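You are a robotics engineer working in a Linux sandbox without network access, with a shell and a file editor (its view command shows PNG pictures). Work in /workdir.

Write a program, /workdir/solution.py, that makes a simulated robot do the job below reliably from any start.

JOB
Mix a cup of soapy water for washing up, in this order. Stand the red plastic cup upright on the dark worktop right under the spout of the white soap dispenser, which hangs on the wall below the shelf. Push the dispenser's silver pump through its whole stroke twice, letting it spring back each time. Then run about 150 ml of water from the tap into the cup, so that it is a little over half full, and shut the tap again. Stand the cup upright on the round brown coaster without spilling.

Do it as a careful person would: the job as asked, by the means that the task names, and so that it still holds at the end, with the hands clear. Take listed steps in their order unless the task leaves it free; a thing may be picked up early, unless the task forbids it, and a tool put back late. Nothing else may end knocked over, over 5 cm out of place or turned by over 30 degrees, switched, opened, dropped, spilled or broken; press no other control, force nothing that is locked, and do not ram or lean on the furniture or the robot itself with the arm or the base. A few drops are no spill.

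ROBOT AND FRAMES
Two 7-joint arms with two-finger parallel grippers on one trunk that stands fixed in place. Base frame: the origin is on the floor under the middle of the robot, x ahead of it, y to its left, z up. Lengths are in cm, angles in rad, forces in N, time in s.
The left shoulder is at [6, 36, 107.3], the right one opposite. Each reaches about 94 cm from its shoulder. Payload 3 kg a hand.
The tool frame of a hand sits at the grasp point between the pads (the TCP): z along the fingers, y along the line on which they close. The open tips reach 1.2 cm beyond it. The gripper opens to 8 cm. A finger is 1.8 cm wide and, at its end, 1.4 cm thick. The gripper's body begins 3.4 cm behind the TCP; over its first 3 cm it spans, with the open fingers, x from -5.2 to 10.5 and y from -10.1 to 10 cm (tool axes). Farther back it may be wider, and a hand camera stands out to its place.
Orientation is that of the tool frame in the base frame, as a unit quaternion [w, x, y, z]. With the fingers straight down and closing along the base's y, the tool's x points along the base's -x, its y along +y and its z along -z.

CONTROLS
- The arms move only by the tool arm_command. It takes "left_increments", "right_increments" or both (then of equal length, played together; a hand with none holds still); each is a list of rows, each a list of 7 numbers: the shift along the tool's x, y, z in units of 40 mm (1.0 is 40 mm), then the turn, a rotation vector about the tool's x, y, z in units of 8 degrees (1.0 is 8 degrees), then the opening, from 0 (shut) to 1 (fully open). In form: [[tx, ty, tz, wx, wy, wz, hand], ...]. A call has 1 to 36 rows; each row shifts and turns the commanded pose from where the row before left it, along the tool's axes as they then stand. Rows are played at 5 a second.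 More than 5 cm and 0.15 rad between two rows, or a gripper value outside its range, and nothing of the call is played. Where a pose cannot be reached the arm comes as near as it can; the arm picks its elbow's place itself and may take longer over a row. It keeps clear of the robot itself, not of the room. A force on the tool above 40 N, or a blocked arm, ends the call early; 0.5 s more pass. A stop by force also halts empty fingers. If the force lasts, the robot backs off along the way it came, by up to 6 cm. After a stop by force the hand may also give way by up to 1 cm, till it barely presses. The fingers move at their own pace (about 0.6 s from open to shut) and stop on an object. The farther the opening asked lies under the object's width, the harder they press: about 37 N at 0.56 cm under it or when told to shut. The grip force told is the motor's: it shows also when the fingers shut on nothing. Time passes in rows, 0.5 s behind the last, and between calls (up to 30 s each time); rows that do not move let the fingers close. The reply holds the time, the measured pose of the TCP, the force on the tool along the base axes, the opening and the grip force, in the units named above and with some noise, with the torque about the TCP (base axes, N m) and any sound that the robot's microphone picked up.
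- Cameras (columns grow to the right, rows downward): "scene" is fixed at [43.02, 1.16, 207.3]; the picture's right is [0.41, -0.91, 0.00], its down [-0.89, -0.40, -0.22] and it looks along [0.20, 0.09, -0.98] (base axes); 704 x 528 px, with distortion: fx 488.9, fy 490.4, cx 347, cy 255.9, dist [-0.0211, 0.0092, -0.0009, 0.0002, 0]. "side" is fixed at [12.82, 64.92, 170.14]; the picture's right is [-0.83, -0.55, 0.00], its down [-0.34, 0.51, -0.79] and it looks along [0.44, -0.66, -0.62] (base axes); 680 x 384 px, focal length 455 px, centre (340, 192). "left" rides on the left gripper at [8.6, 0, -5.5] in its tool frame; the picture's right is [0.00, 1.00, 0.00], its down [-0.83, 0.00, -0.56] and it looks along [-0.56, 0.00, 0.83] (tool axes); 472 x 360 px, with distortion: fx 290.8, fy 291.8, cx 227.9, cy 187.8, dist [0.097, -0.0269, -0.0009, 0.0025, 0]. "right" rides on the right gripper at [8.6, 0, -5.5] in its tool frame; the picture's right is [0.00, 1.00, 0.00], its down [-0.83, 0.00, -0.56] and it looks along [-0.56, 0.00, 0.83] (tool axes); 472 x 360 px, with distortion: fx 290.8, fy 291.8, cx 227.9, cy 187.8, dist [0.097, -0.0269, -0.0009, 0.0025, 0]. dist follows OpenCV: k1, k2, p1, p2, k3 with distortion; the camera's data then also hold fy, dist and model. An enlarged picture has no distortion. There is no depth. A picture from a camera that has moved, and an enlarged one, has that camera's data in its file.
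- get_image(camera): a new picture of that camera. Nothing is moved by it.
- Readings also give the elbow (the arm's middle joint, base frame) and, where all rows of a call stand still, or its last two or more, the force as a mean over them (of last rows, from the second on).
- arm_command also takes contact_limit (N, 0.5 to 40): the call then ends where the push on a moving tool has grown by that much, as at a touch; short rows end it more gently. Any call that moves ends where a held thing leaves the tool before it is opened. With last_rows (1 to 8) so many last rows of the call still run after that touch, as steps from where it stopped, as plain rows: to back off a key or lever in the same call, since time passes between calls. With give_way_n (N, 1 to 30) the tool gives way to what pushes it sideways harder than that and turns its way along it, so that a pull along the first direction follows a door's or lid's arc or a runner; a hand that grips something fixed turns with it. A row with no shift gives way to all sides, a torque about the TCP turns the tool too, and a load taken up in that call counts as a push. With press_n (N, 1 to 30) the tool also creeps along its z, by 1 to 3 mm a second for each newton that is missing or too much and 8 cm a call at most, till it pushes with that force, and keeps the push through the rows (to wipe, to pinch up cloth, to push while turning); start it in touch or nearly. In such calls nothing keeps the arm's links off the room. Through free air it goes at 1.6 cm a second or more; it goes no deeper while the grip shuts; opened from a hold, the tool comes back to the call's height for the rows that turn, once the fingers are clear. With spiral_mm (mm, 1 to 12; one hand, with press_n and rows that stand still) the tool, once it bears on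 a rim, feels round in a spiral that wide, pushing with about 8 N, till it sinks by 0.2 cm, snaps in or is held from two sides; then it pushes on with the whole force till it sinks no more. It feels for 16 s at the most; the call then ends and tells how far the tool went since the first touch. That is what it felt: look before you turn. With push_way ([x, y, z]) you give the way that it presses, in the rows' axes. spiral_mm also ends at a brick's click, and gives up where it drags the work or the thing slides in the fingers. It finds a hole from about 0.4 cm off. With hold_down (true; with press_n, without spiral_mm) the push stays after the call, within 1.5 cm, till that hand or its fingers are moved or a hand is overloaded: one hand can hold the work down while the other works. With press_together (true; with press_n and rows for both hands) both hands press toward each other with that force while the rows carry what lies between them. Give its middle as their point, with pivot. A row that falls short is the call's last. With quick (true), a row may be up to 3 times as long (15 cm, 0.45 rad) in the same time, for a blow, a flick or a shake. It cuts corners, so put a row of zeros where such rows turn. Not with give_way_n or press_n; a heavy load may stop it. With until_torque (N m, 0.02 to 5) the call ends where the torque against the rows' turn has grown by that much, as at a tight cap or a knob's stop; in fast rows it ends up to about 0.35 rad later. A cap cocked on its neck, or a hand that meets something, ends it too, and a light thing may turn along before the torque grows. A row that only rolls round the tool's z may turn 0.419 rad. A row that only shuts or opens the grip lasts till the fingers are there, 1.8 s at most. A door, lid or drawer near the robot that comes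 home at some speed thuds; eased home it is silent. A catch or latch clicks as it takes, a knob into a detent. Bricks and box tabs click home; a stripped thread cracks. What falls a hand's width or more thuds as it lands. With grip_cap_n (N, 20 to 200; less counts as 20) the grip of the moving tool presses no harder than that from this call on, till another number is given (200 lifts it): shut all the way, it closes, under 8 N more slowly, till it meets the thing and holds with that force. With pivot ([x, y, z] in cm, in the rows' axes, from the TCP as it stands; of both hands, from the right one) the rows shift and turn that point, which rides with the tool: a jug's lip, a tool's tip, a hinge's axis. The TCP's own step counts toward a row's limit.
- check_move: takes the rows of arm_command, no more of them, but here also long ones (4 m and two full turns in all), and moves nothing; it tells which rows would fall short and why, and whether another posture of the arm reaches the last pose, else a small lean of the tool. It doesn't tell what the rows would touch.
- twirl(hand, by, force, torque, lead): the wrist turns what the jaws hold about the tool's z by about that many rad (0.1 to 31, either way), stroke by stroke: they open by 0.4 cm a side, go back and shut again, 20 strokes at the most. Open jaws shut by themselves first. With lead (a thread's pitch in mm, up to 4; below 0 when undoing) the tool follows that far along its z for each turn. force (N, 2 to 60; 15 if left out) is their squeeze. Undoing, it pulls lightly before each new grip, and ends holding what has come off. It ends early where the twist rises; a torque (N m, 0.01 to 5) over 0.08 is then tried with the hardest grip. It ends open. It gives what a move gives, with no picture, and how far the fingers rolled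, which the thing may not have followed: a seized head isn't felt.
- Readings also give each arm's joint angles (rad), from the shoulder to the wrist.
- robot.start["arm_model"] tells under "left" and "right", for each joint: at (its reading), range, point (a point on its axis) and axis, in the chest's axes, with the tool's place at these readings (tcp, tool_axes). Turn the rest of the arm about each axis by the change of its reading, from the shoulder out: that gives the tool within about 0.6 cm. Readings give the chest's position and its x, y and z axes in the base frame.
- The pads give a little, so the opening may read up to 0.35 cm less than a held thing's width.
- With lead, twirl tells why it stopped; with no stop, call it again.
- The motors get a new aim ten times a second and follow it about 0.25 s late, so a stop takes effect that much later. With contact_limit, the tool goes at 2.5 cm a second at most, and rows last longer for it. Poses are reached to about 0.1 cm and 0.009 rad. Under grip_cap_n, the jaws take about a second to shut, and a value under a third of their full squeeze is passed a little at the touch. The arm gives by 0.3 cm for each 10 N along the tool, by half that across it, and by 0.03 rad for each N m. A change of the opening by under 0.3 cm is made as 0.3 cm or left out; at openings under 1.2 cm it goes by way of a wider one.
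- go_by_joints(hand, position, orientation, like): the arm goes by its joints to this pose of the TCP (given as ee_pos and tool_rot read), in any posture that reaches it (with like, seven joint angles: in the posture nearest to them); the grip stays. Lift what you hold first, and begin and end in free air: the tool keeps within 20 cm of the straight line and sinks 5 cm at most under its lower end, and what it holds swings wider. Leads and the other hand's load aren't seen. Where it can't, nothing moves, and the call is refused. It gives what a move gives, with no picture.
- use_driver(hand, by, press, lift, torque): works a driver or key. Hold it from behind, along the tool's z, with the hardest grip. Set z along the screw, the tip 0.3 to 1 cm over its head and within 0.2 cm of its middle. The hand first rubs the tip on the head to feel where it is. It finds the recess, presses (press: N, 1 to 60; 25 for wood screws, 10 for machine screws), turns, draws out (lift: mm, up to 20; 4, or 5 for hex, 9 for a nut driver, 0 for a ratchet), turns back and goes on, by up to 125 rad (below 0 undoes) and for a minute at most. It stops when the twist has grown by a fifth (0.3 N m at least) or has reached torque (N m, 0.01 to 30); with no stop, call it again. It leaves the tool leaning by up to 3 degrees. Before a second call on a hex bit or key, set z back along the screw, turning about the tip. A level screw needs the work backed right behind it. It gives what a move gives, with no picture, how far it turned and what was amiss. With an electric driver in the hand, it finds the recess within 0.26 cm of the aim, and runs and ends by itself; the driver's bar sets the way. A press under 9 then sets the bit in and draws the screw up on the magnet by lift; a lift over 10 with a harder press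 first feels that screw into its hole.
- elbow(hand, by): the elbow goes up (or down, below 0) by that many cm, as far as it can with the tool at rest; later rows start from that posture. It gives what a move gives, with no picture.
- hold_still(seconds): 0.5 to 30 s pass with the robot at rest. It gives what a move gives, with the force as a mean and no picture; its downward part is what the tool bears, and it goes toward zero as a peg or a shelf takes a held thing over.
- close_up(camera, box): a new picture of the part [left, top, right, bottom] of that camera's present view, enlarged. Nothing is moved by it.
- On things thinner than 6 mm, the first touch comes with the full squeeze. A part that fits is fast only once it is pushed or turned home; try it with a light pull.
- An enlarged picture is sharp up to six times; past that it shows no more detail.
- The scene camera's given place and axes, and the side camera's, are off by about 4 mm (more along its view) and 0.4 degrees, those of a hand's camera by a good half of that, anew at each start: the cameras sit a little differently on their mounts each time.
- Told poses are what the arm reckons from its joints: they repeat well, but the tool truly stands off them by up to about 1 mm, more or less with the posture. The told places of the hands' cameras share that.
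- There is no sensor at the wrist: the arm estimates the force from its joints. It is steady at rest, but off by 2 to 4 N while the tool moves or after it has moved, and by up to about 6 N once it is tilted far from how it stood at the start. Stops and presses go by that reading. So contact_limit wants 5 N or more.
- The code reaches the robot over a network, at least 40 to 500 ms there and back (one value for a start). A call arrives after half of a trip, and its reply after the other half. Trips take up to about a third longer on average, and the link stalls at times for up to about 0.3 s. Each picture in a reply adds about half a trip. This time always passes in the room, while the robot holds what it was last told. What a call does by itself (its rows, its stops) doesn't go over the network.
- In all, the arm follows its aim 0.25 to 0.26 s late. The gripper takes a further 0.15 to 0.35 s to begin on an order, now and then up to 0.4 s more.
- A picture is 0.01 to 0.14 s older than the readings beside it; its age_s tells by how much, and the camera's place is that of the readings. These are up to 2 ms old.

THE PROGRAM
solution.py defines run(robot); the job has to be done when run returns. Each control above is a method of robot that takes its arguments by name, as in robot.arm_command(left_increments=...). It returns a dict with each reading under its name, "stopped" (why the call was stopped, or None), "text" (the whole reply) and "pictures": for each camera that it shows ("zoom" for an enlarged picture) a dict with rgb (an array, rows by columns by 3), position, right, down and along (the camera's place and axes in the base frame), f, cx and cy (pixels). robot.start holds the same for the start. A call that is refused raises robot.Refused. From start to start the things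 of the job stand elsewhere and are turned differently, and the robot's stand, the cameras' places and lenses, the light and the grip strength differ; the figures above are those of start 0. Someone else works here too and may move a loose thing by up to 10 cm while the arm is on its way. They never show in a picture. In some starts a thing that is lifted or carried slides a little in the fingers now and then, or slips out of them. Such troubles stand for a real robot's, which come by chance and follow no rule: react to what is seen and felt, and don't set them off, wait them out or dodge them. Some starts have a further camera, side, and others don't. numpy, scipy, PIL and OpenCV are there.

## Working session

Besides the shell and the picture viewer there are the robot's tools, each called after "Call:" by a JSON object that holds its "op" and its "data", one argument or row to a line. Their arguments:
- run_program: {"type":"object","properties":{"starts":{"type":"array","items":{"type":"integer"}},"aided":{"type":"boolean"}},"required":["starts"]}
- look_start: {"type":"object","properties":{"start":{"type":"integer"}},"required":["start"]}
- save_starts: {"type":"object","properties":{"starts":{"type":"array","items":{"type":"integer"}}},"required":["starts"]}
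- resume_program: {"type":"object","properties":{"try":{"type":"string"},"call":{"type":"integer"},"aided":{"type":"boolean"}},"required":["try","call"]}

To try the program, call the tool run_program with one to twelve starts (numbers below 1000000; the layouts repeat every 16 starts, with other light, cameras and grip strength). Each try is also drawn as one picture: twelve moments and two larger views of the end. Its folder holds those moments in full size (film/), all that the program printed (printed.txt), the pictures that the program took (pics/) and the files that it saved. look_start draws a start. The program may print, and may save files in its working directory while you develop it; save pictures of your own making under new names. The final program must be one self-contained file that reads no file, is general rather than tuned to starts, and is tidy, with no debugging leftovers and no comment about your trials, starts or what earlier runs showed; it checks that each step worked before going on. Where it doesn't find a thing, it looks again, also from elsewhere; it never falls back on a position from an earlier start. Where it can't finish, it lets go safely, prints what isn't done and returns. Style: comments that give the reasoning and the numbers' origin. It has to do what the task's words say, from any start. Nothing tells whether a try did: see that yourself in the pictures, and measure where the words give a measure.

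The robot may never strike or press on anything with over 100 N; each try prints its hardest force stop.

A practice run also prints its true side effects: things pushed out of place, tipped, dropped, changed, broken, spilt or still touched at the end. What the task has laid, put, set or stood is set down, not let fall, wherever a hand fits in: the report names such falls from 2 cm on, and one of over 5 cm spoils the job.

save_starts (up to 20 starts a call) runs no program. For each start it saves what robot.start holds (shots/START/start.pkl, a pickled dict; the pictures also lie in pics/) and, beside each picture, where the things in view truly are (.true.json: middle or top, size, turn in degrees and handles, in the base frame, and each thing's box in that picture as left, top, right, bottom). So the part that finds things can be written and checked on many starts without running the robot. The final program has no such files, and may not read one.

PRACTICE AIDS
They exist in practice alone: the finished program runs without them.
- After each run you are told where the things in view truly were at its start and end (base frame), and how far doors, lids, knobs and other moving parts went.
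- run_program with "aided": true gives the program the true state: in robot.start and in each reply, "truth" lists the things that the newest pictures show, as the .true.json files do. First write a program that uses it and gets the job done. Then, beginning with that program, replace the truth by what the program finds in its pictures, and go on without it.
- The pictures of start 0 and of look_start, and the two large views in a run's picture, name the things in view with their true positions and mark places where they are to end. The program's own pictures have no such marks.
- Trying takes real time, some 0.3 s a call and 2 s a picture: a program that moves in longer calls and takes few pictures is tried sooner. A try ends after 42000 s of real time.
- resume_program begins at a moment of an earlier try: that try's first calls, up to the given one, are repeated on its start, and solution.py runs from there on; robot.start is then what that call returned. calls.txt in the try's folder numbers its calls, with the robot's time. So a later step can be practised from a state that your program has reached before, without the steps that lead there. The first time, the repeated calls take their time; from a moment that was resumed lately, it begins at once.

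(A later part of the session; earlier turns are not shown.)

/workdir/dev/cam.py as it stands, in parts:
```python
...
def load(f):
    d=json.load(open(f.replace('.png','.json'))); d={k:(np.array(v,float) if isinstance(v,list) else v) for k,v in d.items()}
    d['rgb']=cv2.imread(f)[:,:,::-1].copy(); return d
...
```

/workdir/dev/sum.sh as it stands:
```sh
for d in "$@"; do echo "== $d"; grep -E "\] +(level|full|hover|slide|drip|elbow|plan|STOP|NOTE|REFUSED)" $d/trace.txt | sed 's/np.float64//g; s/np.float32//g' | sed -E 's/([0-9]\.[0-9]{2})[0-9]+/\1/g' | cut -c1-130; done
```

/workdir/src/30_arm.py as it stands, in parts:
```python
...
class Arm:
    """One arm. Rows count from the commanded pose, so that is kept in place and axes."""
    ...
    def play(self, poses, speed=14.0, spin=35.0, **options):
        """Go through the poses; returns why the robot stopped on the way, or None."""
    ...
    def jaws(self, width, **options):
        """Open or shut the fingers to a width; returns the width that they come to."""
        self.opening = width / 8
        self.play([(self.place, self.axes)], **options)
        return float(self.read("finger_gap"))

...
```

Call:
{"op": "run_program", "data": {
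  "starts": [32,33,34,35,36,37,38,39,40,41,42,43],
  "aided": true
}}

```text
start 32: the program ran to its end; ended at 248 s after 177 calls; force stops 0; side effects: none; picture: runs/012_start32/film.png
truly, at the start (base frame, cm): plastic cup middle [44.4, 17.7, 96.0], turned 91.0 degrees; spot under the soap dispenser top [78.0, 21.0, 91.0], turned -90.0 degrees; dish soap pump middle [79.4, 21.0, 121.9], slid to -0.0 (shut 0.0, open 1.1); coaster middle [62.9, 25.2, 91.3], turned 157.0 degrees; tap spout middle [75.0, -17.0, 118.2], turned to 0.0 degrees (shut 0.0, open 60.0); sponge middle [51.6, 33.0, 92.6]
truly, at the end (base frame, cm): plastic cup middle [62.9, 24.9, 96.6], turned 111.0 degrees; spot under the soap dispenser top [78.0, 21.0, 91.0], turned -90.0 degrees; dish soap pump middle [79.4, 21.0, 121.9], slid to -0.0 (shut 0.0, open 1.1); coaster middle [62.9, 25.2, 91.3], turned 157.0 degrees; tap spout middle [75.0, -17.0, 118.2], turned to -0.0 degrees (shut 0.0, open 60.0); tumbler middle [77.6, 10.0, 161.6], turned -90.0 degrees; tap lever middle [82.8, -23.0, 98.2], turned to -0.0 degrees (shut 0.0, open 40.0); sponge middle [51.6, 33.0, 92.6]; ice tub lid middle [57.0, -75.0, 94.3], turned -90.0 degrees
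truly, parts that move: dish soap pump slides from 0 (shut) to 11 (open) mm: -0 at the start, -0 to 11 on the way, -0 at the end; tap spout turns from 0 (shut) to 60 (open) degrees: 0 at the start, 0 to 0 on the way, -0 at the end; tap lever turns from 0 (shut) to 40 (open) degrees: 0 at the start, 0 to 4.2 on the way, -0 at the end
The cup of soapy water stands on the coaster.

start 33: the program ran to its end; ended at 295 s after 186 calls; force stops 0; side effects: none; picture: runs/012_start33/film.png
truly, at the start (base frame, cm): plastic cup middle [54.9, 15.2, 96.0], turned 77.0 degrees; spot under the soap dispenser top [78.0, 16.0, 91.0], turned -90.0 degrees; dish soap pump middle [79.4, 16.0, 121.9], slid to -0.0 (shut 0.0, open 1.1); coaster middle [69.9, 12.1, 91.3], turned -110.0 degrees; kitchen timer middle [75.6, 33.0, 158.7], turned -90.0 degrees; tumbler middle [77.6, 23.0, 161.6], turned -90.0 degrees; tumbler middle [77.6, 14.0, 161.6], turned -90.0 degrees; dial middle [75.6, 33.0, 161.8], turned to 0.0 degrees (shut 0.0, open 355.0); tumbler middle [77.6, 5.0, 161.6], turned -90.0 degrees
truly, at the end (base frame, cm): plastic cup middle [69.8, 12.0, 96.6], turned 76.0 degrees; spot under the soap dispenser top [78.0, 16.0, 91.0], turned -90.0 degrees; dish soap pump middle [79.4, 16.0, 121.9], slid to -0.0 (shut 0.0, open 1.1); coaster middle [69.9, 12.1, 91.3], turned -110.0 degrees; tap spout middle [75.0, -22.0, 118.2], turned to 0.0 degrees (shut 0.0, open 60.0); tumbler middle [77.6, 14.0, 161.6], turned -90.0 degrees; tumbler middle [77.6, 23.0, 161.6], turned -90.0 degrees; tumbler middle [77.6, 5.0, 161.6], turned -90.0 degrees; tap lever middle [82.8, -28.0, 98.2], turned to -0.0 degrees (shut 0.0, open 40.0); kitchen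 timer middle [75.6, 33.0, 158.7], turned -90.0 degrees; dial middle [75.6, 33.0, 161.8], turned to 0.0 degrees (shut 0.0, open 355.0); sponge middle [39.8, 28.0, 92.6]; ice tub lid middle [57.0, -80.0, 94.3], turned -90.0 degrees
truly, parts that move: dish soap pump slides from 0 (shut) to 11 (open) mm: -0 at the start, -0 to 11 on the way, -0 at the end; dial turns from 0 (shut) to 355 (open) degrees: 0 at the start, 0 to 0 on the way, 0 at the end; tap spout turns from 0 (shut) to 60 (open) degrees: 0 at the start, 0 to 0 on the way, 0 at the end; tap lever turns from 0 (shut) to 40 (open) degrees: 0 at the start, 0 to 4.6 on the way, -0 at the end
The cup of soapy water stands on the coaster.

start 34: the program ran to its end; ended at 276 s after 186 calls; force stops 0; side effects: none; picture: runs/012_start34/film.png
truly, at the start (base frame, cm): plastic cup middle [46.4, 14.6, 96.0], turned 42.0 degrees; spot under the soap dispenser top [73.0, 21.0, 91.0], turned -90.0 degrees; dish soap pump middle [74.4, 21.0, 121.9], slid to -0.0 (shut 0.0, open 1.1); coaster middle [66.3, 17.3, 91.3], turned -59.0 degrees; tap spout middle [70.0, -17.0, 118.2], turned to 0.0 degrees (shut 0.0, open 60.0); tumbler middle [72.6, 28.0, 161.6], turned -90.0 degrees; kitchen timer middle [70.6, 38.0, 158.7], turned -90.0 degrees; dial middle [70.6, 38.0, 161.8], turned to 0.0 degrees (shut 0.0, open 355.0); tumbler middle [72.6, 10.0, 161.6], turned -90.0 degrees
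truly, at the end (base frame, cm): plastic cup middle [65.8, 17.7, 96.6], turned 39.0 degrees; spot under the soap dispenser top [73.0, 21.0, 91.0], turned -90.0 degrees; dish soap pump middle [74.4, 21.0, 121.9], slid to -0.0 (shut 0.0, open 1.1); coaster middle [66.3, 17.3, 91.3], turned -59.0 degrees; tap spout middle [70.0, -17.0, 118.2], turned to -0.0 degrees (shut 0.0, open 60.0); tumbler middle [72.6, 28.0, 161.6], turned -90.0 degrees; tumbler middle [72.6, 10.0, 161.6], turned -90.0 degrees; tap lever middle [77.8, -23.0, 98.2], turned to -0.0 degrees (shut 0.0, open 40.0); kitchen timer middle [70.6, 38.0, 158.7], turned -90.0 degrees; sponge middle [45.1, 33.0, 92.6]; dial middle [70.6, 38.0, 161.8], turned to 0.0 degrees (shut 0.0, open 355.0); ice tub lid middle [52.0, -75.0, 94.3], turned -90.0 degrees
truly, parts that move: dish soap pump slides from 0 (shut) to 11 (open) mm: -0 at the start, -0 to 11 on the way, -0 at the end; tap spout turns from 0 (shut) to 60 (open) degrees: 0 at the start, 0 to 0 on the way, -0 at the end; dial turns from 0 (shut) to 355 (open) degrees: 0 at the start, 0 to 0 on the way, 0 at the end; tap lever turns from 0 (shut) to 40 (open) degrees: 0 at the start, 0 to 4 on the way, -0 at the end
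The cup of soapy water stands on the coaster.

start 35: the program ran to its end; ended at 281 s after 196 calls; force stops 0; side effects: none; picture: runs/012_start35/film.png
truly, at the start (base frame, cm): plastic cup middle [46.1, 10.5, 96.0], turned 65.0 degrees; spot under the soap dispenser top [73.0, 16.0, 91.0], turned -90.0 degrees; dish soap pump middle [74.4, 16.0, 121.9], slid to -0.0 (shut 0.0, open 1.1); coaster middle [72.8, 11.0, 91.3], turned -133.0 degrees; tumbler middle [72.6, 14.0, 161.6], turned -90.0 degrees; tumbler middle [72.6, 5.0, 161.6], turned -90.0 degrees
truly, at the end (base frame, cm): plastic cup middle [69.3, 10.3, 96.6], turned 64.0 degrees; spot under the soap dispenser top [73.0, 16.0, 91.0], turned -90.0 degrees; dish soap pump middle [74.4, 16.0, 121.9], slid to -0.0 (shut 0.0, open 1.1); coaster middle [69.6, 10.0, 91.3], turned -135.0 degrees; tap spout middle [70.0, -22.0, 118.2], turned to 0.0 degrees (shut 0.0, open 60.0); tumbler middle [72.6, 14.0, 161.6], turned -90.0 degrees; tumbler middle [72.6, 5.0, 161.6], turned -90.0 degrees; tap lever middle [77.8, -28.0, 98.2], turned to 0.0 degrees (shut 0.0, open 40.0); sponge middle [40.0, 31.2, 92.6]
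truly, parts that move: dish soap pump slides from 0 (shut) to 11 (open) mm: -0 at the start, -0 to 11 on the way, -0 at the end; tap spout turns from 0 (shut) to 60 (open) degrees: 0 at the start, 0 to 0 on the way, 0 at the end; tap lever turns from 0 (shut) to 40 (open) degrees: 0 at the start, 0 to 4.2 on the way, 0 at the end
The cup of soapy water stands on the coaster.

start 36: the program ran to its end; ended at 278 s after 211 calls; force stops 0; side effects: none; picture: runs/012_start36/film.png
truly, at the start (base frame, cm): plastic cup middle [40.7, 27.6, 96.0], turned 3.0 degrees; spot under the soap dispenser top [73.0, 26.0, 91.0], turned -90.0 degrees; dish soap pump middle [74.4, 26.0, 121.9], slid to -0.0 (shut 0.0, open 1.1); coaster middle [52.6, 19.0, 91.5], turned -5.0 degrees; tap spout middle [70.0, -12.0, 118.2], turned to 0.0 degrees (shut 0.0, open 60.0)
truly, at the end (base frame, cm): plastic cup middle [52.5, 19.1, 96.8], turned -41.0 degrees; spot under the soap dispenser top [73.0, 26.0, 91.0], turned -90.0 degrees; dish soap pump middle [74.4, 26.0, 121.9], slid to -0.0 (shut 0.0, open 1.1); coaster middle [52.6, 19.0, 91.5], turned -5.0 degrees; tap spout middle [70.0, -12.0, 118.2], turned to -0.0 degrees (shut 0.0, open 60.0); tap lever middle [77.8, -18.0, 98.2], turned to 0.0 degrees (shut 0.0, open 40.0); sponge middle [44.0, 38.0, 92.6]; ice tub lid middle [52.0, -70.0, 94.3], turned -90.0 degrees
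truly, parts that move: dish soap pump slides from 0 (shut) to 11 (open) mm: -0 at the start, -0 to 11 on the way, -0 at the end; tap spout turns from 0 (shut) to 60 (open) degrees: 0 at the start, 0 to 0 on the way, -0 at the end; tap lever turns from 0 (shut) to 40 (open) degrees: 0 at the start, 0 to 4.2 on the way, 0 at the end; top sink unit drawer slides from 0 (shut) to 475 (open) mm: 0 at the start, 0 to 0 on the way, 0 at the end
The cup of soapy water stands on the coaster.

start 37: the program ran to its end; ended at 280 s after 188 calls; force stops 0; side effects: none; picture: runs/012_start37/film.png
truly, at the start (base frame, cm): plastic cup middle [31.8, 29.2, 96.0], turned -141.0 degrees; spot under the soap dispenser top [73.0, 21.0, 91.0], turned -90.0 degrees; dish soap pump middle [74.4, 21.0, 121.9], slid to -0.0 (shut 0.0, open 1.1); coaster middle [37.0, 16.8, 91.3], turned -172.0 degrees; tumbler middle [72.6, 19.0, 161.6], turned -90.0 degrees; tumbler middle [72.6, 10.0, 161.6], turned -90.0 degrees
truly, at the end (base frame, cm): plastic cup middle [37.0, 16.7, 96.6], turned 166.0 degrees; spot under the soap dispenser top [73.0, 21.0, 91.0], turned -90.0 degrees; dish soap pump middle [74.4, 21.0, 121.9], slid to -0.0 (shut 0.0, open 1.1); coaster middle [37.0, 16.8, 91.3], turned -172.0 degrees; tap spout middle [70.0, -17.0, 118.2], turned to -0.0 degrees (shut 0.0, open 60.0); tumbler middle [72.6, 19.0, 161.6], turned -90.0 degrees; tumbler middle [72.6, 10.0, 161.6], turned -90.0 degrees; tap lever middle [77.8, -23.0, 98.2], turned to 0.0 degrees (shut 0.0, open 40.0); sponge middle [43.0, 33.0, 92.6]
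truly, parts that move: dish soap pump slides from 0 (shut) to 11 (open) mm: -0 at the start, -0 to 11 on the way, -0 at the end; tap spout turns from 0 (shut) to 60 (open) degrees: 0 at the start, 0 to 0 on the way, -0 at the end; tap lever turns from 0 (shut) to 40 (open) degrees: 0 at the start, 0 to 4.7 on the way, 0 at the end; top sink unit drawer slides from 0 (shut) to 475 (open) mm: 0 at the start, 0 to 0 on the way, 0 at the end
The cup of soapy water stands on the coaster.

start 38: the program ran to its end; ended at 278 s after 195 calls; force stops 1, the hardest at 40 N; side effects: none; picture: runs/012_start38/film.png
truly, at the start (base frame, cm): plastic cup middle [36.6, 18.9, 96.0], turned -73.0 degrees; spot under the soap dispenser top [83.0, 11.0, 91.0], turned -90.0 degrees; dish soap pump middle [84.4, 11.0, 121.9], slid to -0.0 (shut 0.0, open 1.1); coaster middle [77.2, 9.0, 91.3], turned -3.0 degrees; tap spout middle [80.0, -27.0, 118.2], turned to 0.0 degrees (shut 0.0, open 60.0); kitchen timer middle [80.6, 28.0, 158.7], turned -90.0 degrees; tumbler middle [82.6, 18.0, 161.6], turned -90.0 degrees; tumbler middle [82.6, 9.0, 161.6], turned -90.0 degrees
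truly, at the end (base frame, cm): plastic cup middle [75.6, 8.2, 96.6], turned -122.0 degrees; spot under the soap dispenser top [83.0, 11.0, 91.0], turned -90.0 degrees; dish soap pump middle [84.4, 11.0, 121.9], slid to -0.0 (shut 0.0, open 1.1); coaster middle [75.5, 8.3, 91.3], turned -4.0 degrees; tap spout middle [80.0, -27.0, 118.2], turned to 0.0 degrees (shut 0.0, open 60.0); tumbler middle [82.6, 9.0, 161.6], turned -90.0 degrees; tumbler middle [82.6, 18.0, 161.6], turned -90.0 degrees; tumbler middle [82.6, 0.0, 161.6], turned -90.0 degrees; kitchen timer middle [80.6, 28.0, 158.7], turned -90.0 degrees; tap lever middle [87.8, -33.0, 98.2], turned to 0.0 degrees (shut 0.0, open 40.0); sponge middle [47.3, 23.0, 92.6]
truly, parts that move: dish soap pump slides from 0 (shut) to 11 (open) mm: -0 at the start, -0 to 11 on the way, -0 at the end; tap spout turns from 0 (shut) to 60 (open) degrees: 0 at the start, 0 to 0 on the way, 0 at the end; tap lever turns from 0 (shut) to 40 (open) degrees: 0 at the start, 0 to 5 on the way, 0 at the end; top sink unit drawer slides from 0 (shut) to 475 (open) mm: 0 at the start, 0 to 0 on the way, 0 at the end
The cup of soapy water stands on the coaster.

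start 39: the program ran to its end; ended at 269 s after 188 calls; force stops 1, the hardest at 40 N; side effects: none; picture: runs/012_start39/film.png
truly, at the start (base frame, cm): plastic cup middle [33.7, 18.2, 96.0], turned -110.0 degrees; spot under the soap dispenser top [78.0, 21.0, 91.0], turned -90.0 degrees; dish soap pump middle [79.4, 21.0, 121.9], slid to -0.0 (shut 0.0, open 1.1); coaster middle [51.2, 22.6, 91.3], turned -109.0 degrees; tap spout middle [75.0, -17.0, 118.2], turned to 0.0 degrees (shut 0.0, open 60.0); kitchen timer middle [75.6, 38.0, 158.7], turned -90.0 degrees; tumbler middle [77.6, 28.0, 161.6], turned -90.0 degrees; tumbler middle [77.6, 19.0, 161.6], turned -90.0 degrees; tumbler middle [77.6, 10.0, 161.6], turned -90.0 degrees
truly, at the end (base frame, cm): plastic cup middle [51.2, 22.5, 96.6], turned -120.0 degrees; spot under the soap dispenser top [78.0, 21.0, 91.0], turned -90.0 degrees; dish soap pump middle [79.4, 21.0, 121.9], slid to -0.0 (shut 0.0, open 1.1); coaster middle [51.2, 22.6, 91.3], turned -109.0 degrees; tap spout middle [75.0, -17.0, 118.2], turned to -0.0 degrees (shut 0.0, open 60.0); tumbler middle [77.6, 19.0, 161.6], turned -90.0 degrees; tumbler middle [77.6, 28.0, 161.6], turned -90.0 degrees; tumbler middle [77.6, 10.0, 161.6], turned -90.0 degrees; tap lever middle [82.8, -23.0, 98.2], turned to 0.0 degrees (shut 0.0, open 40.0); kitchen timer middle [75.6, 38.0, 158.7], turned -90.0 degrees; sponge middle [39.1, 33.0, 92.6]; ice tub lid middle [57.0, -75.0, 94.3], turned -90.0 degrees
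truly, parts that move: dish soap pump slides from 0 (shut) to 11 (open) mm: -0 at the start, -0 to 11 on the way, -0 at the end; tap spout turns from 0 (shut) to 60 (open) degrees: 0 at the start, 0 to 0 on the way, -0 at the end; tap lever turns from 0 (shut) to 40 (open) degrees: 0 at the start, 0 to 5 on the way, 0 at the end; top sink unit drawer slides from 0 (shut) to 475 (open) mm: 0 at the start, 0 to 0 on the way, 0 at the end
The cup of soapy water stands on the coaster.

start 40: the program ran to its end; ended at 220 s after 134 calls; force stops 0; side effects: beaker tipped; picture: runs/012_start40/film.png
truly, at the start (base frame, cm): plastic cup middle [35.1, 11.3, 96.0], turned -23.0 degrees; spot under the soap dispenser top [73.0, 16.0, 91.0], turned -90.0 degrees; dish soap pump middle [74.4, 16.0, 121.9], slid to -0.0 (shut 0.0, open 1.1); coaster middle [78.1, 17.3, 91.3], turned 13.0 degrees; tap spout middle [70.0, -22.0, 118.2], turned to 0.0 degrees (shut 0.0, open 60.0); tumbler middle [72.6, 14.0, 161.6], turned -90.0 degrees; tumbler middle [72.6, 5.0, 161.6], turned -90.0 degrees; sponge middle [46.3, 28.0, 92.6]
truly, at the end (base frame, cm): plastic cup middle [75.3, 18.9, 94.8], turned 13.0 degrees; spot under the soap dispenser top [73.0, 16.0, 91.0], turned -90.0 degrees; dish soap pump middle [74.4, 16.0, 121.9], slid to -0.0 (shut 0.0, open 1.1); coaster middle [79.0, 20.4, 91.3], turned 12.0 degrees; tap spout middle [70.0, -22.0, 118.2], turned to 0.0 degrees (shut 0.0, open 60.0); tap lever middle [77.8, -28.0, 98.2], turned to 0.0 degrees (shut 0.0, open 40.0)
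truly, parts that move: dish soap pump slides from 0 (shut) to 11 (open) mm: -0 at the start, -0 to 11 on the way, -0 at the end; tap spout turns from 0 (shut) to 60 (open) degrees: 0 at the start, 0 to 0 on the way, 0 at the end; tap lever turns from 0 (shut) to 40 (open) degrees: 0 at the start, 0 to 0 on the way, 0 at the end
Taking the cup again: the cup slipped out of the fingers.
Stopped: no upright cup is to be seen. Not done: 150 ml of water into the cup, the cup onto the coaster.

start 41: the program ran to its end; ended at 312 s after 187 calls; force stops 0; side effects: none; picture: runs/012_start41/film.png
truly, at the start (base frame, cm): plastic cup middle [44.2, 16.5, 96.0], turned -90.0 degrees; spot under the soap dispenser top [83.0, 21.0, 91.0], turned -90.0 degrees; dish soap pump middle [84.4, 21.0, 121.9], slid to -0.0 (shut 0.0, open 1.1); coaster middle [59.4, 24.9, 91.3], turned 124.0 degrees
truly, at the end (base frame, cm): plastic cup middle [59.2, 24.7, 96.6], turned -70.0 degrees; spot under the soap dispenser top [83.0, 21.0, 91.0], turned -90.0 degrees; dish soap pump middle [84.4, 21.0, 121.9], slid to -0.0 (shut 0.0, open 1.1); coaster middle [59.4, 24.9, 91.3], turned 124.0 degrees; tap spout middle [80.0, -17.0, 118.2], turned to 0.0 degrees (shut 0.0, open 60.0); tumbler middle [82.6, 10.0, 161.6], turned -90.0 degrees; tap lever middle [87.8, -23.0, 98.2], turned to 0.0 degrees (shut 0.0, open 40.0); sponge middle [45.3, 33.0, 92.6]; ice tub lid middle [62.0, -75.0, 94.3], turned -90.0 degrees
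truly, parts that move: dish soap pump slides from 0 (shut) to 11 (open) mm: -0 at the start, -0 to 11 on the way, -0 at the end; tap spout turns from 0 (shut) to 60 (open) degrees: 0 at the start, 0 to 0 on the way, 0 at the end; tap lever turns from 0 (shut) to 40 (open) degrees: 0 at the start, 0 to 4.2 on the way, 0 at the end
The cup of soapy water stands on the coaster.

start 42: the program ran to its end; ended at 322 s after 195 calls; force stops 0; side effects: none; picture: runs/012_start42/film.png
truly, at the start (base frame, cm): plastic cup middle [48.0, 10.7, 96.0], turned -81.0 degrees; spot under the soap dispenser top [78.0, 16.0, 91.0], turned -90.0 degrees; dish soap pump middle [79.4, 16.0, 121.9], slid to -0.0 (shut 0.0, open 1.1); coaster middle [74.5, 13.7, 91.3], turned 118.0 degrees; tumbler middle [77.6, 14.0, 161.6], turned -90.0 degrees; tap spout middle [75.0, -22.0, 118.2], turned to 0.0 degrees (shut 0.0, open 60.0)
truly, at the end (base frame, cm): plastic cup middle [71.8, 12.1, 96.6], turned -81.0 degrees; spot under the soap dispenser top [78.0, 16.0, 91.0], turned -90.0 degrees; dish soap pump middle [79.4, 16.0, 121.9], slid to -0.0 (shut 0.0, open 1.1); coaster middle [71.9, 11.8, 91.3], turned 117.0 degrees; tap spout middle [75.0, -22.0, 118.2], turned to 0.0 degrees (shut 0.0, open 60.0); tumbler middle [77.6, 14.0, 161.6], turned -90.0 degrees; tap lever middle [82.8, -28.0, 98.2], turned to 0.0 degrees (shut 0.0, open 40.0); sponge middle [52.0, 28.0, 92.6]
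truly, parts that move: dish soap pump slides from 0 (shut) to 11 (open) mm: -0 at the start, -0 to 11 on the way, -0 at the end; tap spout turns from 0 (shut) to 60 (open) degrees: 0 at the start, 0 to 0 on the way, 0 at the end; tap lever turns from 0 (shut) to 40 (open) degrees: 0 at the start, 0 to 4.5 on the way, 0 at the end; top sink unit drawer slides from 0 (shut) to 475 (open) mm: 0 at the start, 0 to 0 on the way, 0 at the end
The cup of soapy water stands on the coaster.

start 43: the program ran to its end; ended at 247 s after 185 calls; force stops 0; side effects: none; picture: runs/012_start43/film.png
truly, at the start (base frame, cm): plastic cup middle [34.6, 14.5, 96.0], turned -113.0 degrees; spot under the soap dispenser top [73.0, 16.0, 91.0], turned -90.0 degrees; dish soap pump middle [74.4, 16.0, 121.9], slid to -0.0 (shut 0.0, open 1.1); coaster middle [53.0, 16.0, 91.3], turned -148.0 degrees; kitchen timer middle [70.6, 33.0, 158.7], turned -90.0 degrees; tumbler middle [72.6, 23.0, 161.6], turned -90.0 degrees; dial middle [70.6, 33.0, 161.8], turned to 0.0 degrees (shut 0.0, open 355.0); tumbler middle [72.6, 14.0, 161.6], turned -90.0 degrees; tumbler middle [72.6, 5.0, 161.6], turned -90.0 degrees; tap spout middle [70.0, -22.0, 118.2], turned to 0.0 degrees (shut 0.0, open 60.0)
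truly, at the end (base frame, cm): plastic cup middle [52.9, 15.7, 96.6], turned -114.0 degrees; spot under the soap dispenser top [73.0, 16.0, 91.0], turned -90.0 degrees; dish soap pump middle [74.4, 16.0, 121.9], slid to -0.0 (shut 0.0, open 1.1); coaster middle [53.0, 16.0, 91.3], turned -148.0 degrees; tap spout middle [70.0, -22.0, 118.2], turned to -0.0 degrees (shut 0.0, open 60.0); tumbler middle [72.6, 14.0, 161.6], turned -90.0 degrees; tumbler middle [72.6, 23.0, 161.6], turned -90.0 degrees; tumbler middle [72.6, 5.0, 161.6], turned -90.0 degrees; kitchen timer middle [70.6, 33.0, 158.7], turned -90.0 degrees; tap lever middle [77.8, -28.0, 98.2], turned to 0.0 degrees (shut 0.0, open 40.0); dial middle [70.6, 33.0, 161.8], turned to 0.0 degrees (shut 0.0, open 355.0); sponge middle [37.5, 28.0, 92.6]; ice tub lid middle [52.0, -80.0, 94.3], turned -90.0 degrees
truly, parts that move: dish soap pump slides from 0 (shut) to 11 (open) mm: -0 at the start, -0 to 11 on the way, -0 at the end; dial turns from 0 (shut) to 355 (open) degrees: 0 at the start, 0 to 0 on the way, 0 at the end; tap spout turns from 0 (shut) to 60 (open) degrees: 0 at the start, 0 to 0 on the way, -0 at the end; tap lever turns from 0 (shut) to 40 (open) degrees: 0 at the start, 0 to 4.2 on the way, 0 at the end
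The cup of soapy water stands on the coaster.
```

```bash
cd /workdir; grep -v "   home" runs/012_start40/trace.txt | cut -c1-220 | tail -22; cat dev/cup.py; python3 dev/cup.py runs/012_start40 | tail -20; sed -n 110,134p runs/012_start40/calls.txt | cut -c1-160
```

```text
[11 t16] kitchen [ 77.45 -22.     0.  ] 0.0 nozzle [ 59.16 -21.8  113.94] button [ 73.9   16.14 121.82]
[16 t22] survey [34.78 11.48 91.  ] [77.66 17.34 91.  ] 22
[20 t27] face 10 [ 25.34   9.81 113.  ] [35.   11.29 91.  ]
[23 t31] face 10 [ 25.55   9.62 103.24] [35.12 11.28 91.  ]
[25 t33] face 10 [ 29.11  10.23 101.14] [35.23 11.3  91.  ]
[27 t36] between [-0.13  0.03  0.08  0.92]
[28 t38] plan [-0.84 -0.71  0.  ] [0.91 3.38 0.  ]
[39 t58] down [-0.16  0.06  0.  ] [ 0.8 -0.2  0.6] True
[48 t75] down [0.12 0.05 0.01] [-0.7  1.   2.2] True
[53 t83] down at [72.24 15.42 91.  ] [78.7  20.17 91.  ]
[58 t91] watch [72.12 14.29 91.  ] [72.11 14.23 91.  ]
[77 t128] down at [72.21 15.41 91.  ] [78.68 20.18 91.  ]
[82 t136] watch [72.13 14.31 91.  ] [72.1  14.21 91.  ]
[103 t174] survey [71.88 15.35 91.  ] [78.62 20.16 91.  ] 22
[107 t180] face 10 [ 62.43  13.69 113.  ] [72.29 15.41 91.  ]
[109 t182] face 10 [ 62.84  13.74 103.24] [72.57 15.44 91.  ]
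[111 t184] face 10 [ 66.57  14.38 101.14] [72.59 15.45 91.  ]
[113 t187] between [-0.07 -0.17  0.15  1.39]
[118 t194] slide [-0.19 -0.07 -1.12  4.61]
[119 t197]   STOP stopped in row 6 (left hand): the held thing left the tool; the commanded pose is now the measured one
import sys,pickle
import numpy as np
from scipy.spatial.transform import Rotation as Ro
np.set_printoptions(suppress=True,precision=2,linewidth=170)
L=pickle.load(open(sys.argv[1]+'/log.pkl','rb')); last={}; R=None
for n,name,k,r in L:
    if 'left_ee_pos' in r: p=np.array(r['left_ee_pos']); R=Ro.from_quat(np.roll(r['left_tool_rot'],-1)).as_matrix(); gap=r['left_finger_gap']
    if name!='get_image': continue
    for t in r.get('truth',[]):
        if t['name'] in('plastic cup','coaster'):
            c=np.array(t['centre'])
            if t['name'] not in last or np.abs(c-last[t['name']]).max()>0.15:
                N=R@Ro.from_rotvec([0,np.radians(132),0]).as_matrix().T
                print(n,t['name'],c,'tilt',t['tilt'],(c+[0,0,3.1]-p-.8*R[:,2])@N if t['name']!='coaster' and 6<gap<7.6 else ''); last[t['name']]=c
3 plastic cup [35.1 11.3 96. ] tilt 0 
3 coaster [78.1 17.3 91.3] tilt 0 
31 plastic cup [35.1 11.1 97.9] tilt 0 [-0.05 -0.07  0.02]
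33 plastic cup [48.5 10.3 97.9] tilt 0 [-0.04 -0.08 -0.01]
35 plastic cup [62.   9.5 97.9] tilt 2 [ 0.08 -0.12  0.06]
37 plastic cup [75.4  8.8 97.9] tilt 2 [ 0.03 -0.02  0.05]
44 plastic cup [76.7 12.5 98. ] tilt 2 [ 0.07 -0.07  0.03]
44 coaster [79.  20.3 91.3] tilt 0 
46 plastic cup [72.4 15.3 98. ] tilt 2 [ 0.05 -0.05  0.07]
53 plastic cup [72.4 15.4 96. ] tilt 0 
116 plastic cup [72.4 15.6 97.9] tilt 0 [-0.12 -0.08  0.08]
118 plastic cup [62.5 12.7 96.8] tilt 5 [-0.45 -0.1  -1.05]
126 plastic cup [75.3 18.9 94.8] tilt 85 
110 184.2 s arm_command
111 184.6 s get_image
112 187.1 s arm_command
113 187.4 s get_image
114 189.6 s arm_command
115 191.1 s arm_command
116 191.4 s get_image
117 193.7 s arm_command
118 194.1 s get_image
119 196.7 s arm_command
120 198.3 s arm_command
121 200.8 s arm_command
122 202.3 s arm_command
123 204.7 s arm_command
124 206.6 s go_by_joints
125 207.6 s arm_command
126 208.0 s get_image
127 210.3 s arm_command
128 211.9 s go_by_joints
129 213.0 s arm_command
130 213.4 s get_image
131 215.7 s arm_command
132 217.8 s go_by_joints
133 218.9 s arm_command
134 219.2 s get_image
```

View /workdir/runs/012_start40/film.png

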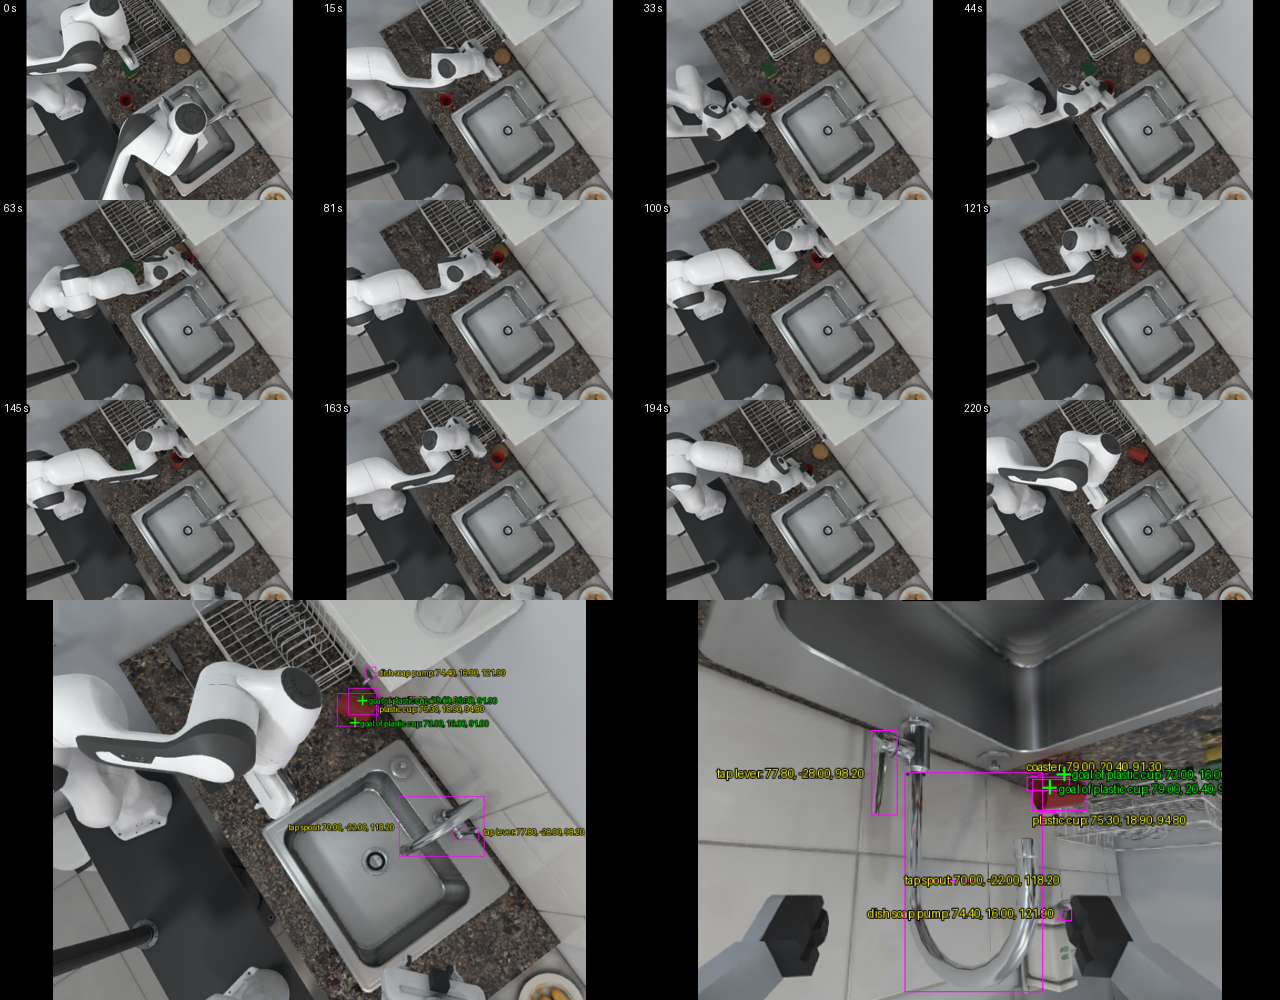

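```bash
cd /workdir && python3 - <<'E'
import pickle,numpy as np
L=pickle.load(open('runs/012_start40/log.pkl','rb'))
for n,name,k,r in L:
    if 113<=n<=121 and name!='get_image':
        print(n,k,r['clock'],r['left_ee_pos'],r['left_ft_force'],r['left_finger_gap'],r['left_finger_force'])
    if n==119: print(r['text'][:1500]); print([k for k in r])
E
ls runs/012_start40/pics | tail -12; sh dev/sum.sh runs/012_* | grep -E "==|level|slide|STOP|NOTE"
```

```text
114 {'grip_cap_n': 20, 'left_increments': 1} 189.6 [71.94, 15.47, 99.56] [-0.1, -0.6, 0.0] 7.1 20.0
115 {'left_increments': 3} 191.1 [71.92, 15.6, 101.45] [0.6, 0.2, 0.5] 7.1 20.0
117 {'left_increments': 6} 193.7 [62.34, 12.77, 101.49] [1.2, 1.2, 0.6] 7.18 20.0
119 {'left_increments': 6} 196.7 [52.78, 9.97, 102.48] [0.3, -0.2, 1.1] 2.11 0.1
clock: 196.7
left_ee_pos: [52.78, 9.97, 102.48]
left_tool_rot: [0.441, -0.076, 0.893, 0.04]
left_ft_force: [0.3, -0.2, 1.1]
left_ft_torque: [-0.01, 0.4, 0.07]
left_finger_gap: 2.11
left_finger_force: 0.1
left_joint angles: [0.326, -0.11, 0.25, 2.463, -1.517, 0.553, 2.037]
left_elbow: [9.6, 32.59, 139.6]
right_ee_pos: [47.45, -43.99, 118.01]
right_tool_rot: [0.332, -0.348, 0.866, 0.134]
right_ft_force: [1.6, -1.0, -0.1]
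right_ft_torque: [0.07, 0.03, 0.08]
right_finger_gap: 8.0
right_finger_force: 0.1
right_joint angles: [0.597, -0.965, -0.829, 2.569, -0.134, 0.826, -0.836]
right_elbow: [-9.39, -53.89, 129.9]
left joints allow a turn about the tool's z of: [5.585, 0.0]
chest position: [0.02, -0.0, 107.3]
chest axes: [[1.0, 0.0001, -0.0001], [-0.0001, 1.0, 0.0], [0.0001, 0.0, 1.0]]
stopped in row 6 (left hand): the held thing left the tool; the commanded pose is now the measured one
['stopped', 'text', 'clock', 'left_ee_pos', 'left_tool_rot', 'left_ft_force', 'left_ft_torque', 'left_finger_gap', 'left_finger_force', 'left_joint angles', 'left_elbow', 'right_ee_pos', 'right_tool_rot', 'right_ft_force', 'right_ft_torque', 'right_finger_gap', 'right_finger_force', 'right_joint angles', 'right_elbow', "left joints allow a turn about the tool's z of", 'chest position', 'chest axes', 'stopped in row 6 (left hand)', 'truth']
120 {'left_increments': 1} 198.3 [52.77, 9.99, 102.49] [-0.9, -1.7, 2.1] 8.0 0.0
121 {'left_increments': 8} 200.8 [45.83, 8.75, 106.52] [0.8, -1.3, 1.9] 8.0 0.0
140_left.json
140_left.png
143_left.json
143_left.png
146_left.json
146_left.png
155_left.json
155_left.png
159_left.json
159_left.png
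164_left.json
164_left.png
== runs/012_start32
[107 t146] slide [-0.41 -0.03 -0.03  0.18]
[164 t227] slide [-0.43 -0.06  0.06  0.23]
[166 t230] slide [-0.41 -0.06  0.01 -0.03]
[177 t248] level 130.86 ((0.07), (5.39), (10.09), (-1.27))
== runs/012_start33
[186 t295] level 147.05 ((0.05), (5.99), (10.14), (-1.72))
== runs/012_start34
[112 t163] slide [-0.07  0.15  0.01  3.16]
[123 t176] slide [ 0.01  0.1  -0.    4.04]
[186 t276] level 151.55 ((0.05), (6.14), (10.14), (-1.78))
== runs/012_start35
[196 t281] level 160.64 ((0.06), (6.29), (9.99), (-1.88))
== runs/012_start36
[52 t42] slide [-0.62  0.06 -1.7   0.73]
[54 t44] slide [-0.62  0.04 -1.66 -0.15]
[56 t47] slide [ 0.13  0.22 -1.41 -4.55]
[58 t49] slide [ 0.25  0.18 -1.23 -9.91]
[211 t278] level 156.08 ((0.07), (6.19), (10.04), (-1.56))
== runs/012_start37
[118 t173] slide [-0.4   0.08  0.06  0.37]
[188 t280] level 145.56 ((0.05), (6.09), (10.29), (-5.40))
== runs/012_start38
[93 t137]   STOP stopped in row 4 (left hand): the force on the tool passed its limit at 40 N (the readings are from after the sto
[195 t278] level 150.05 ((0.06), (6.09), (10.14), (-1.25))
== runs/012_start39
[85 t124]   STOP stopped in row 6 (left hand): the force on the tool passed its limit at 40 N (the readings are from after the sto
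[188 t269] level 160.64 ((0.06), (6.39), (10.09), (-1.05))
== runs/012_start40
[118 t194] slide [-0.19 -0.07 -1.12  4.61]
[119 t197]   STOP stopped in row 6 (left hand): the held thing left the tool; the commanded pose is now the measured one
== runs/012_start41
[187 t311] level 148.55 ((0.07), (5.99), (10.09), (-1.72))
== runs/012_start42
[116 t192] slide [-0.5  -0.05 -0.07  0.58]
[118 t195] slide [-0.54  0.06 -0.08 -0.22]
[120 t197] slide [-0.53  0.01 -0.07  0.24]
[122 t201] slide [-0.52  0.02  0.07  0.53]
[135 t219] slide [-0.41  0.02 -0.03  1.75]
[182 t298] slide [-0.46 -0.01 -0.02  1.01]
[184 t301] slide [-0.57  0.01 -0.09  0.37]
[186 t304] slide [-0.57  0.04 -0.08  0.08]
[195 t322] level 165.23 ((0.07), (6.49), (10.04), (-1.20))
== runs/012_start43
[185 t247] level 133.77 ((0.06), (5.44), (10.04), (-1.53))
```

```bash
cd /workdir && cat src/10_head.py src/20_vision.py src/30_arm.py > solution.py && cat >> solution.py <<'E'

def run(robot):
    np.set_printoptions(suppress=True,precision=2,linewidth=170)
    rd=dict(robot.start); 
    if 'left_ee_pos' not in rd: rd.update(robot.hold_still(seconds=0.5))
    L=Arm(robot,'left',rd); L.opening=0
    p0=L.place.copy(); a0=L.axes.copy()
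    goal=np.array([52.78,9.97,102.48]); ga=Rotation.from_quat(np.roll([0.441, -0.076, 0.893, 0.04],-1)).as_matrix()
    rows=L.rows([(goal,ga)],9,25)
    for r in rows+[[0]*7]*2:
        rep=robot.arm_command(left_increments=[r])
        c=[(t['centre'],t['tilt']) for t in robot.get_image(camera='left').get('truth',[]) if t['name']=='plastic cup']
        print(rep['clock'],rep['left_ee_pos'],rep['left_finger_gap'],rep['left_finger_force'],rep['left_ft_force'],c,rep['stopped'])
E
```

```text
(no output)
```

Call:
{"op": "resume_program", "data": {
  "try": "012_start40",
  "call": 118,
  "aided": true
}}

```text
start 40: the program ran to its end; ended at 207 s after 16 calls; force stops 0; side effects: beaker is still touched; picture: runs/013_start40/film.png
truly, at the start (base frame, cm): plastic cup middle [35.1, 11.3, 96.0], turned -23.0 degrees; spot under the soap dispenser top [73.0, 16.0, 91.0], turned -90.0 degrees; dish soap pump middle [74.4, 16.0, 121.9], slid to -0.0 (shut 0.0, open 1.1); coaster middle [78.1, 17.3, 91.3], turned 13.0 degrees; tap spout middle [70.0, -22.0, 118.2], turned to 0.0 degrees (shut 0.0, open 60.0); tumbler middle [72.6, 14.0, 161.6], turned -90.0 degrees; tumbler middle [72.6, 5.0, 161.6], turned -90.0 degrees; sponge middle [46.3, 28.0, 92.6]
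truly, at the end (base frame, cm): plastic cup middle [53.0, 10.0, 96.5], turned -15.0 degrees; spot under the soap dispenser top [73.0, 16.0, 91.0], turned -90.0 degrees; dish soap pump middle [74.4, 16.0, 121.9], slid to -0.0 (shut 0.0, open 1.1); coaster middle [79.0, 20.3, 91.3], turned 12.0 degrees; sponge middle [46.3, 28.0, 92.6]; plug middle [77.2, -3.0, 92.6], turned -90.0 degrees; tap spout middle [70.0, -22.0, 118.2], turned to 0.0 degrees (shut 0.0, open 60.0); tap lever middle [77.8, -28.0, 98.2], turned to 0.0 degrees (shut 0.0, open 40.0); dish rack middle [67.3, 50.0, 97.3], turned -90.0 degrees
truly, parts that move: dish soap pump slides from 0 (shut) to 11 (open) mm: -0 at the start, -0 to 11 on the way, -0 at the end; tap spout turns from 0 (shut) to 60 (open) degrees: 0 at the start, 0 to 0 on the way, 0 at the end; tap lever turns from 0 (shut) to 40 (open) degrees: 0 at the start, 0 to 0 on the way, 0 at the end
195.4 [60.81, 12.34, 101.61] 7.18 20.0 [2.4, -0.2, 0.0] [([61.0, 12.3, 96.9], 4)] None
197.0 [59.19, 11.9, 101.79] 7.18 20.4 [1.5, -1.1, 2.2] [([59.4, 11.8, 97.1], 3)] None
198.6 [57.58, 11.34, 102.01] 7.27 0.0 [1.9, 0.1, 1.2] [([57.6, 11.3, 96.0], 0)] None
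200.2 [55.98, 10.92, 102.16] 7.14 19.9 [1.0, 0.3, 1.3] [([56.0, 10.9, 96.1], 1)] None
201.8 [54.4, 10.45, 102.31] 7.14 20.0 [1.5, 0.2, 0.9] [([54.6, 10.4, 96.3], 2)] None
203.5 [52.76, 9.98, 102.52] 7.14 20.0 [1.3, 0.0, 1.0] [([53.0, 10.0, 96.5], 2)] None
205.1 [52.77, 9.97, 102.54] 7.14 19.9 [0.6, -0.4, 1.2] [([53.0, 10.0, 96.5], 2)] None
206.7 [52.77, 9.97, 102.54] 7.14 20.5 [0.5, -0.4, 1.3] [([53.0, 10.0, 96.5], 2)] None
```

```bash
cd /workdir && cat src/10_head.py src/20_vision.py src/30_arm.py > solution.py && cat >> solution.py <<'E'

def run(robot):
    np.set_printoptions(suppress=True,precision=2,linewidth=170)
    rd=dict(robot.start); 
    if 'left_ee_pos' not in rd: rd.update(robot.hold_still(seconds=0.5))
    L=Arm(robot,'left',rd); L.opening=0
    def show(tag):
        c=[(t['centre'],t['tilt']) for t in robot.get_image(camera='left').get('truth',[]) if t['name']=='plastic cup']
        print(tag,rd['clock'],rd['left_ee_pos'],rd['left_finger_gap'],rd['left_finger_force'],rd['left_ft_force'],c,rd['stopped'])
    L.jaws(6.7); show('jaws')
    goal=np.array([52.78,9.97,102.48]); ga=Rotation.from_quat(np.roll([0.441, -0.076, 0.893, 0.04],-1)).as_matrix()
    L.play([(goal,ga)],speed=3.5,spin=25); show('go')
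    rd.update(robot.hold_still(seconds=1)); show('after')
E
```

```text
(no output)
```

Call:
{"op": "resume_program", "data": {
  "try": "012_start40",
  "call": 118,
  "aided": true
}}

```text
start 40: the program ran to its end; ended at 203 s after 6 calls; force stops 0; side effects: beaker is still touched; picture: runs/014_start40/film.png
truly, at the start (base frame, cm): plastic cup middle [35.1, 11.3, 96.0], turned -23.0 degrees; spot under the soap dispenser top [73.0, 16.0, 91.0], turned -90.0 degrees; dish soap pump middle [74.4, 16.0, 121.9], slid to -0.0 (shut 0.0, open 1.1); coaster middle [78.1, 17.3, 91.3], turned 13.0 degrees; tap spout middle [70.0, -22.0, 118.2], turned to 0.0 degrees (shut 0.0, open 60.0); tumbler middle [72.6, 14.0, 161.6], turned -90.0 degrees; tumbler middle [72.6, 5.0, 161.6], turned -90.0 degrees; sponge middle [46.3, 28.0, 92.6]
truly, at the end (base frame, cm): plastic cup middle [53.6, 10.0, 96.5], turned -17.0 degrees; spot under the soap dispenser top [73.0, 16.0, 91.0], turned -90.0 degrees; dish soap pump middle [74.4, 16.0, 121.9], slid to -0.0 (shut 0.0, open 1.1); coaster middle [79.0, 20.3, 91.3], turned 12.0 degrees; sponge middle [46.3, 28.0, 92.6]; plug middle [77.2, -3.0, 92.6], turned -90.0 degrees; tap spout middle [70.0, -22.0, 118.2], turned to 0.0 degrees (shut 0.0, open 60.0); tap lever middle [77.8, -28.0, 98.2], turned to 0.0 degrees (shut 0.0, open 40.0); dish rack middle [67.3, 50.0, 97.3], turned -90.0 degrees; ice tub lid middle [52.0, -80.0, 94.3], turned -90.0 degrees
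truly, parts that move: dish soap pump slides from 0 (shut) to 11 (open) mm: -0 at the start, -0 to -0 on the way, -0 at the end; tap spout turns from 0 (shut) to 60 (open) degrees: 0 at the start, 0 to 0 on the way, 0 at the end; tap lever turns from 0 (shut) to 40 (open) degrees: 0 at the start, 0 to 0 on the way, 0 at the end
jaws 195.4 [62.38, 12.8, 101.48] 7.18 20.2 [1.2, 1.3, 0.6] [([62.5, 12.7, 96.8], 5)] None
go 199.8 [52.81, 9.87, 102.53] 7.16 19.1 [0.3, 0.4, 1.8] [([53.6, 10.0, 96.5], 2)] None
after 202.2 [52.84, 9.89, 102.51] 7.16 19.0 [0.5, 0.4, 1.8] [([53.6, 10.0, 96.5], 2)] None
```

```bash
cd /workdir && cat src/10_head.py src/20_vision.py src/30_arm.py > solution.py && cat >> solution.py <<'E'

def run(robot):
    np.set_printoptions(suppress=True,precision=2,linewidth=170)
    rd=dict(robot.start); 
    if 'left_ee_pos' not in rd: rd.update(robot.hold_still(seconds=0.5))
    L=Arm(robot,'left',rd); L.opening=0
    def show(tag):
        c=[(t['centre'],t['tilt']) for t in robot.get_image(camera='left').get('truth',[]) if t['name']=='plastic cup']
        print(tag,rd['clock'],rd['left_ee_pos'],rd['left_finger_gap'],rd['left_finger_force'],c,rd['stopped'])
    L.jaws(6.7); show('jaws')
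    L.play([(L.place+[0,0,2.5],L.axes)],speed=3.5); show('up')
    for i in range(8):
        L.play([(L.place+[4,-0.3,0],L.axes)],speed=3.5,spin=25); show('go')
E
python3 dev/cup.py runs/011_start4 | head -12; python3 dev/cup.py runs/012_start36 | head -14; python3 dev/cup.py runs/011_start19 | head -12
```

```text
3 plastic cup [40.7 27.6 96. ] tilt 0 
3 coaster [52.6 19.  91.5] tilt 2 
33 plastic cup [40.7 27.5 97.9] tilt 0 [-0.03  0.02 -0.08]
35 plastic cup [55.9 26.4 96. ] tilt 1 [-0.94  0.06 -2.  ]
35 coaster [52.9 18.6 91.5] tilt 2 
37 plastic cup [72.8 25.9 98. ] tilt 1 [-1.    0.06 -2.04]
44 plastic cup [72.7 25.9 96. ] tilt 0 
111 plastic cup [72.8 25.9 98. ] tilt 0 [-0.36  0.01  0.03]
113 plastic cup [63.5 23.  97.9] tilt 0 [-0.37  0.   -0.09]
115 plastic cup [53.7 20.  97.9] tilt 0 [-0.39  0.05 -0.08]
117 plastic cup [53.8  2.  97.9] tilt 0 [-0.43  0.1  -0.09]
119 plastic cup [ 58.2 -11.   97.9] tilt 0 [-0.38  0.04 -0.09]
3 plastic cup [40.7 27.6 96. ] tilt 0 
3 coaster [52.6 19.  91.5] tilt 2 
25 plastic cup [35.8 25.5 96. ] tilt 1 
33 plastic cup [32.7 24.4 96. ] tilt 0 
52 plastic cup [32.1 24.  96.3] tilt 1 [-0.6   0.05 -1.61]
54 plastic cup [46.  25.1 98.1] tilt 1 [-0.5   0.12 -1.53]
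56 plastic cup [60.2 26.1 98.3] tilt 7 [ 0.46  0.3  -1.19]
58 plastic cup [73.3 26.1 98.1] tilt 6 [ 0.55  0.34 -1.08]
65 plastic cup [72.7 26.3 96. ] tilt 0 
132 plastic cup [72.7 26.3 97.9] tilt 0 [-0.04  0.1   0.02]
134 plastic cup [63.3 23.3 97.9] tilt 0 [-0.03  0.05  0.09]
136 plastic cup [54.  20.4 97.9] tilt 0 [0.02 0.04 0.02]
138 plastic cup [53.9  2.4 97.8] tilt 1 [-0.02  0.13 -0.1 ]
140 plastic cup [ 58.4 -10.8  97.8] tilt 0 [-0.08  0.11  0.01]
3 plastic cup [46.1 10.5 96. ] tilt 0 
3 coaster [72.8 11.  91.3] tilt 0 
22 plastic cup [52. 10. 96.] tilt 0 
36 plastic cup [51.9  9.8 97.9] tilt 0 [0.11 0.11 0.01]
38 plastic cup [63.4 12.3 97. ] tilt 6 [-0.43  0.05 -0.89]
45 plastic cup [68.3 11.6 98.1] tilt 2 [-0.27  0.11 -0.88]
45 coaster [76.4 10.5 91.3] tilt 0 
47 plastic cup [72.3 17.1 98.2] tilt 1 [-0.11  0.15 -0.87]
54 plastic cup [72.2 17.  96. ] tilt 0 
120 plastic cup [72.2 16.8 98. ] tilt 0 [-0.02  0.16  0.15]
120 coaster [76.6 10.3 91.3] tilt 0 
122 plastic cup [62.9 13.4 98. ] tilt 0 [-0.11  0.17  0.09]
```

```bash
cd /workdir && tail -14 solution.py && ls runs | tail -4
```

```text
def run(robot):
    np.set_printoptions(suppress=True,precision=2,linewidth=170)
    rd=dict(robot.start); 
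    if 'left_ee_pos' not in rd: rd.update(robot.hold_still(seconds=0.5))
    L=Arm(robot,'left',rd); L.opening=0
    def show(tag):
        c=[(t['centre'],t['tilt']) for t in robot.get_image(camera='left').get('truth',[]) if t['name']=='plastic cup']
        print(tag,rd['clock'],rd['left_ee_pos'],rd['left_finger_gap'],rd['left_finger_force'],c,rd['stopped'])
    L.jaws(6.7); show('jaws')
    L.play([(L.place+[0,0,2.5],L.axes)],speed=3.5); show('up')
    for i in range(8):
        L.play([(L.place+[4,-0.3,0],L.axes)],speed=3.5,spin=25); show('go')
012_start42
012_start43
013_start40
014_start40
```

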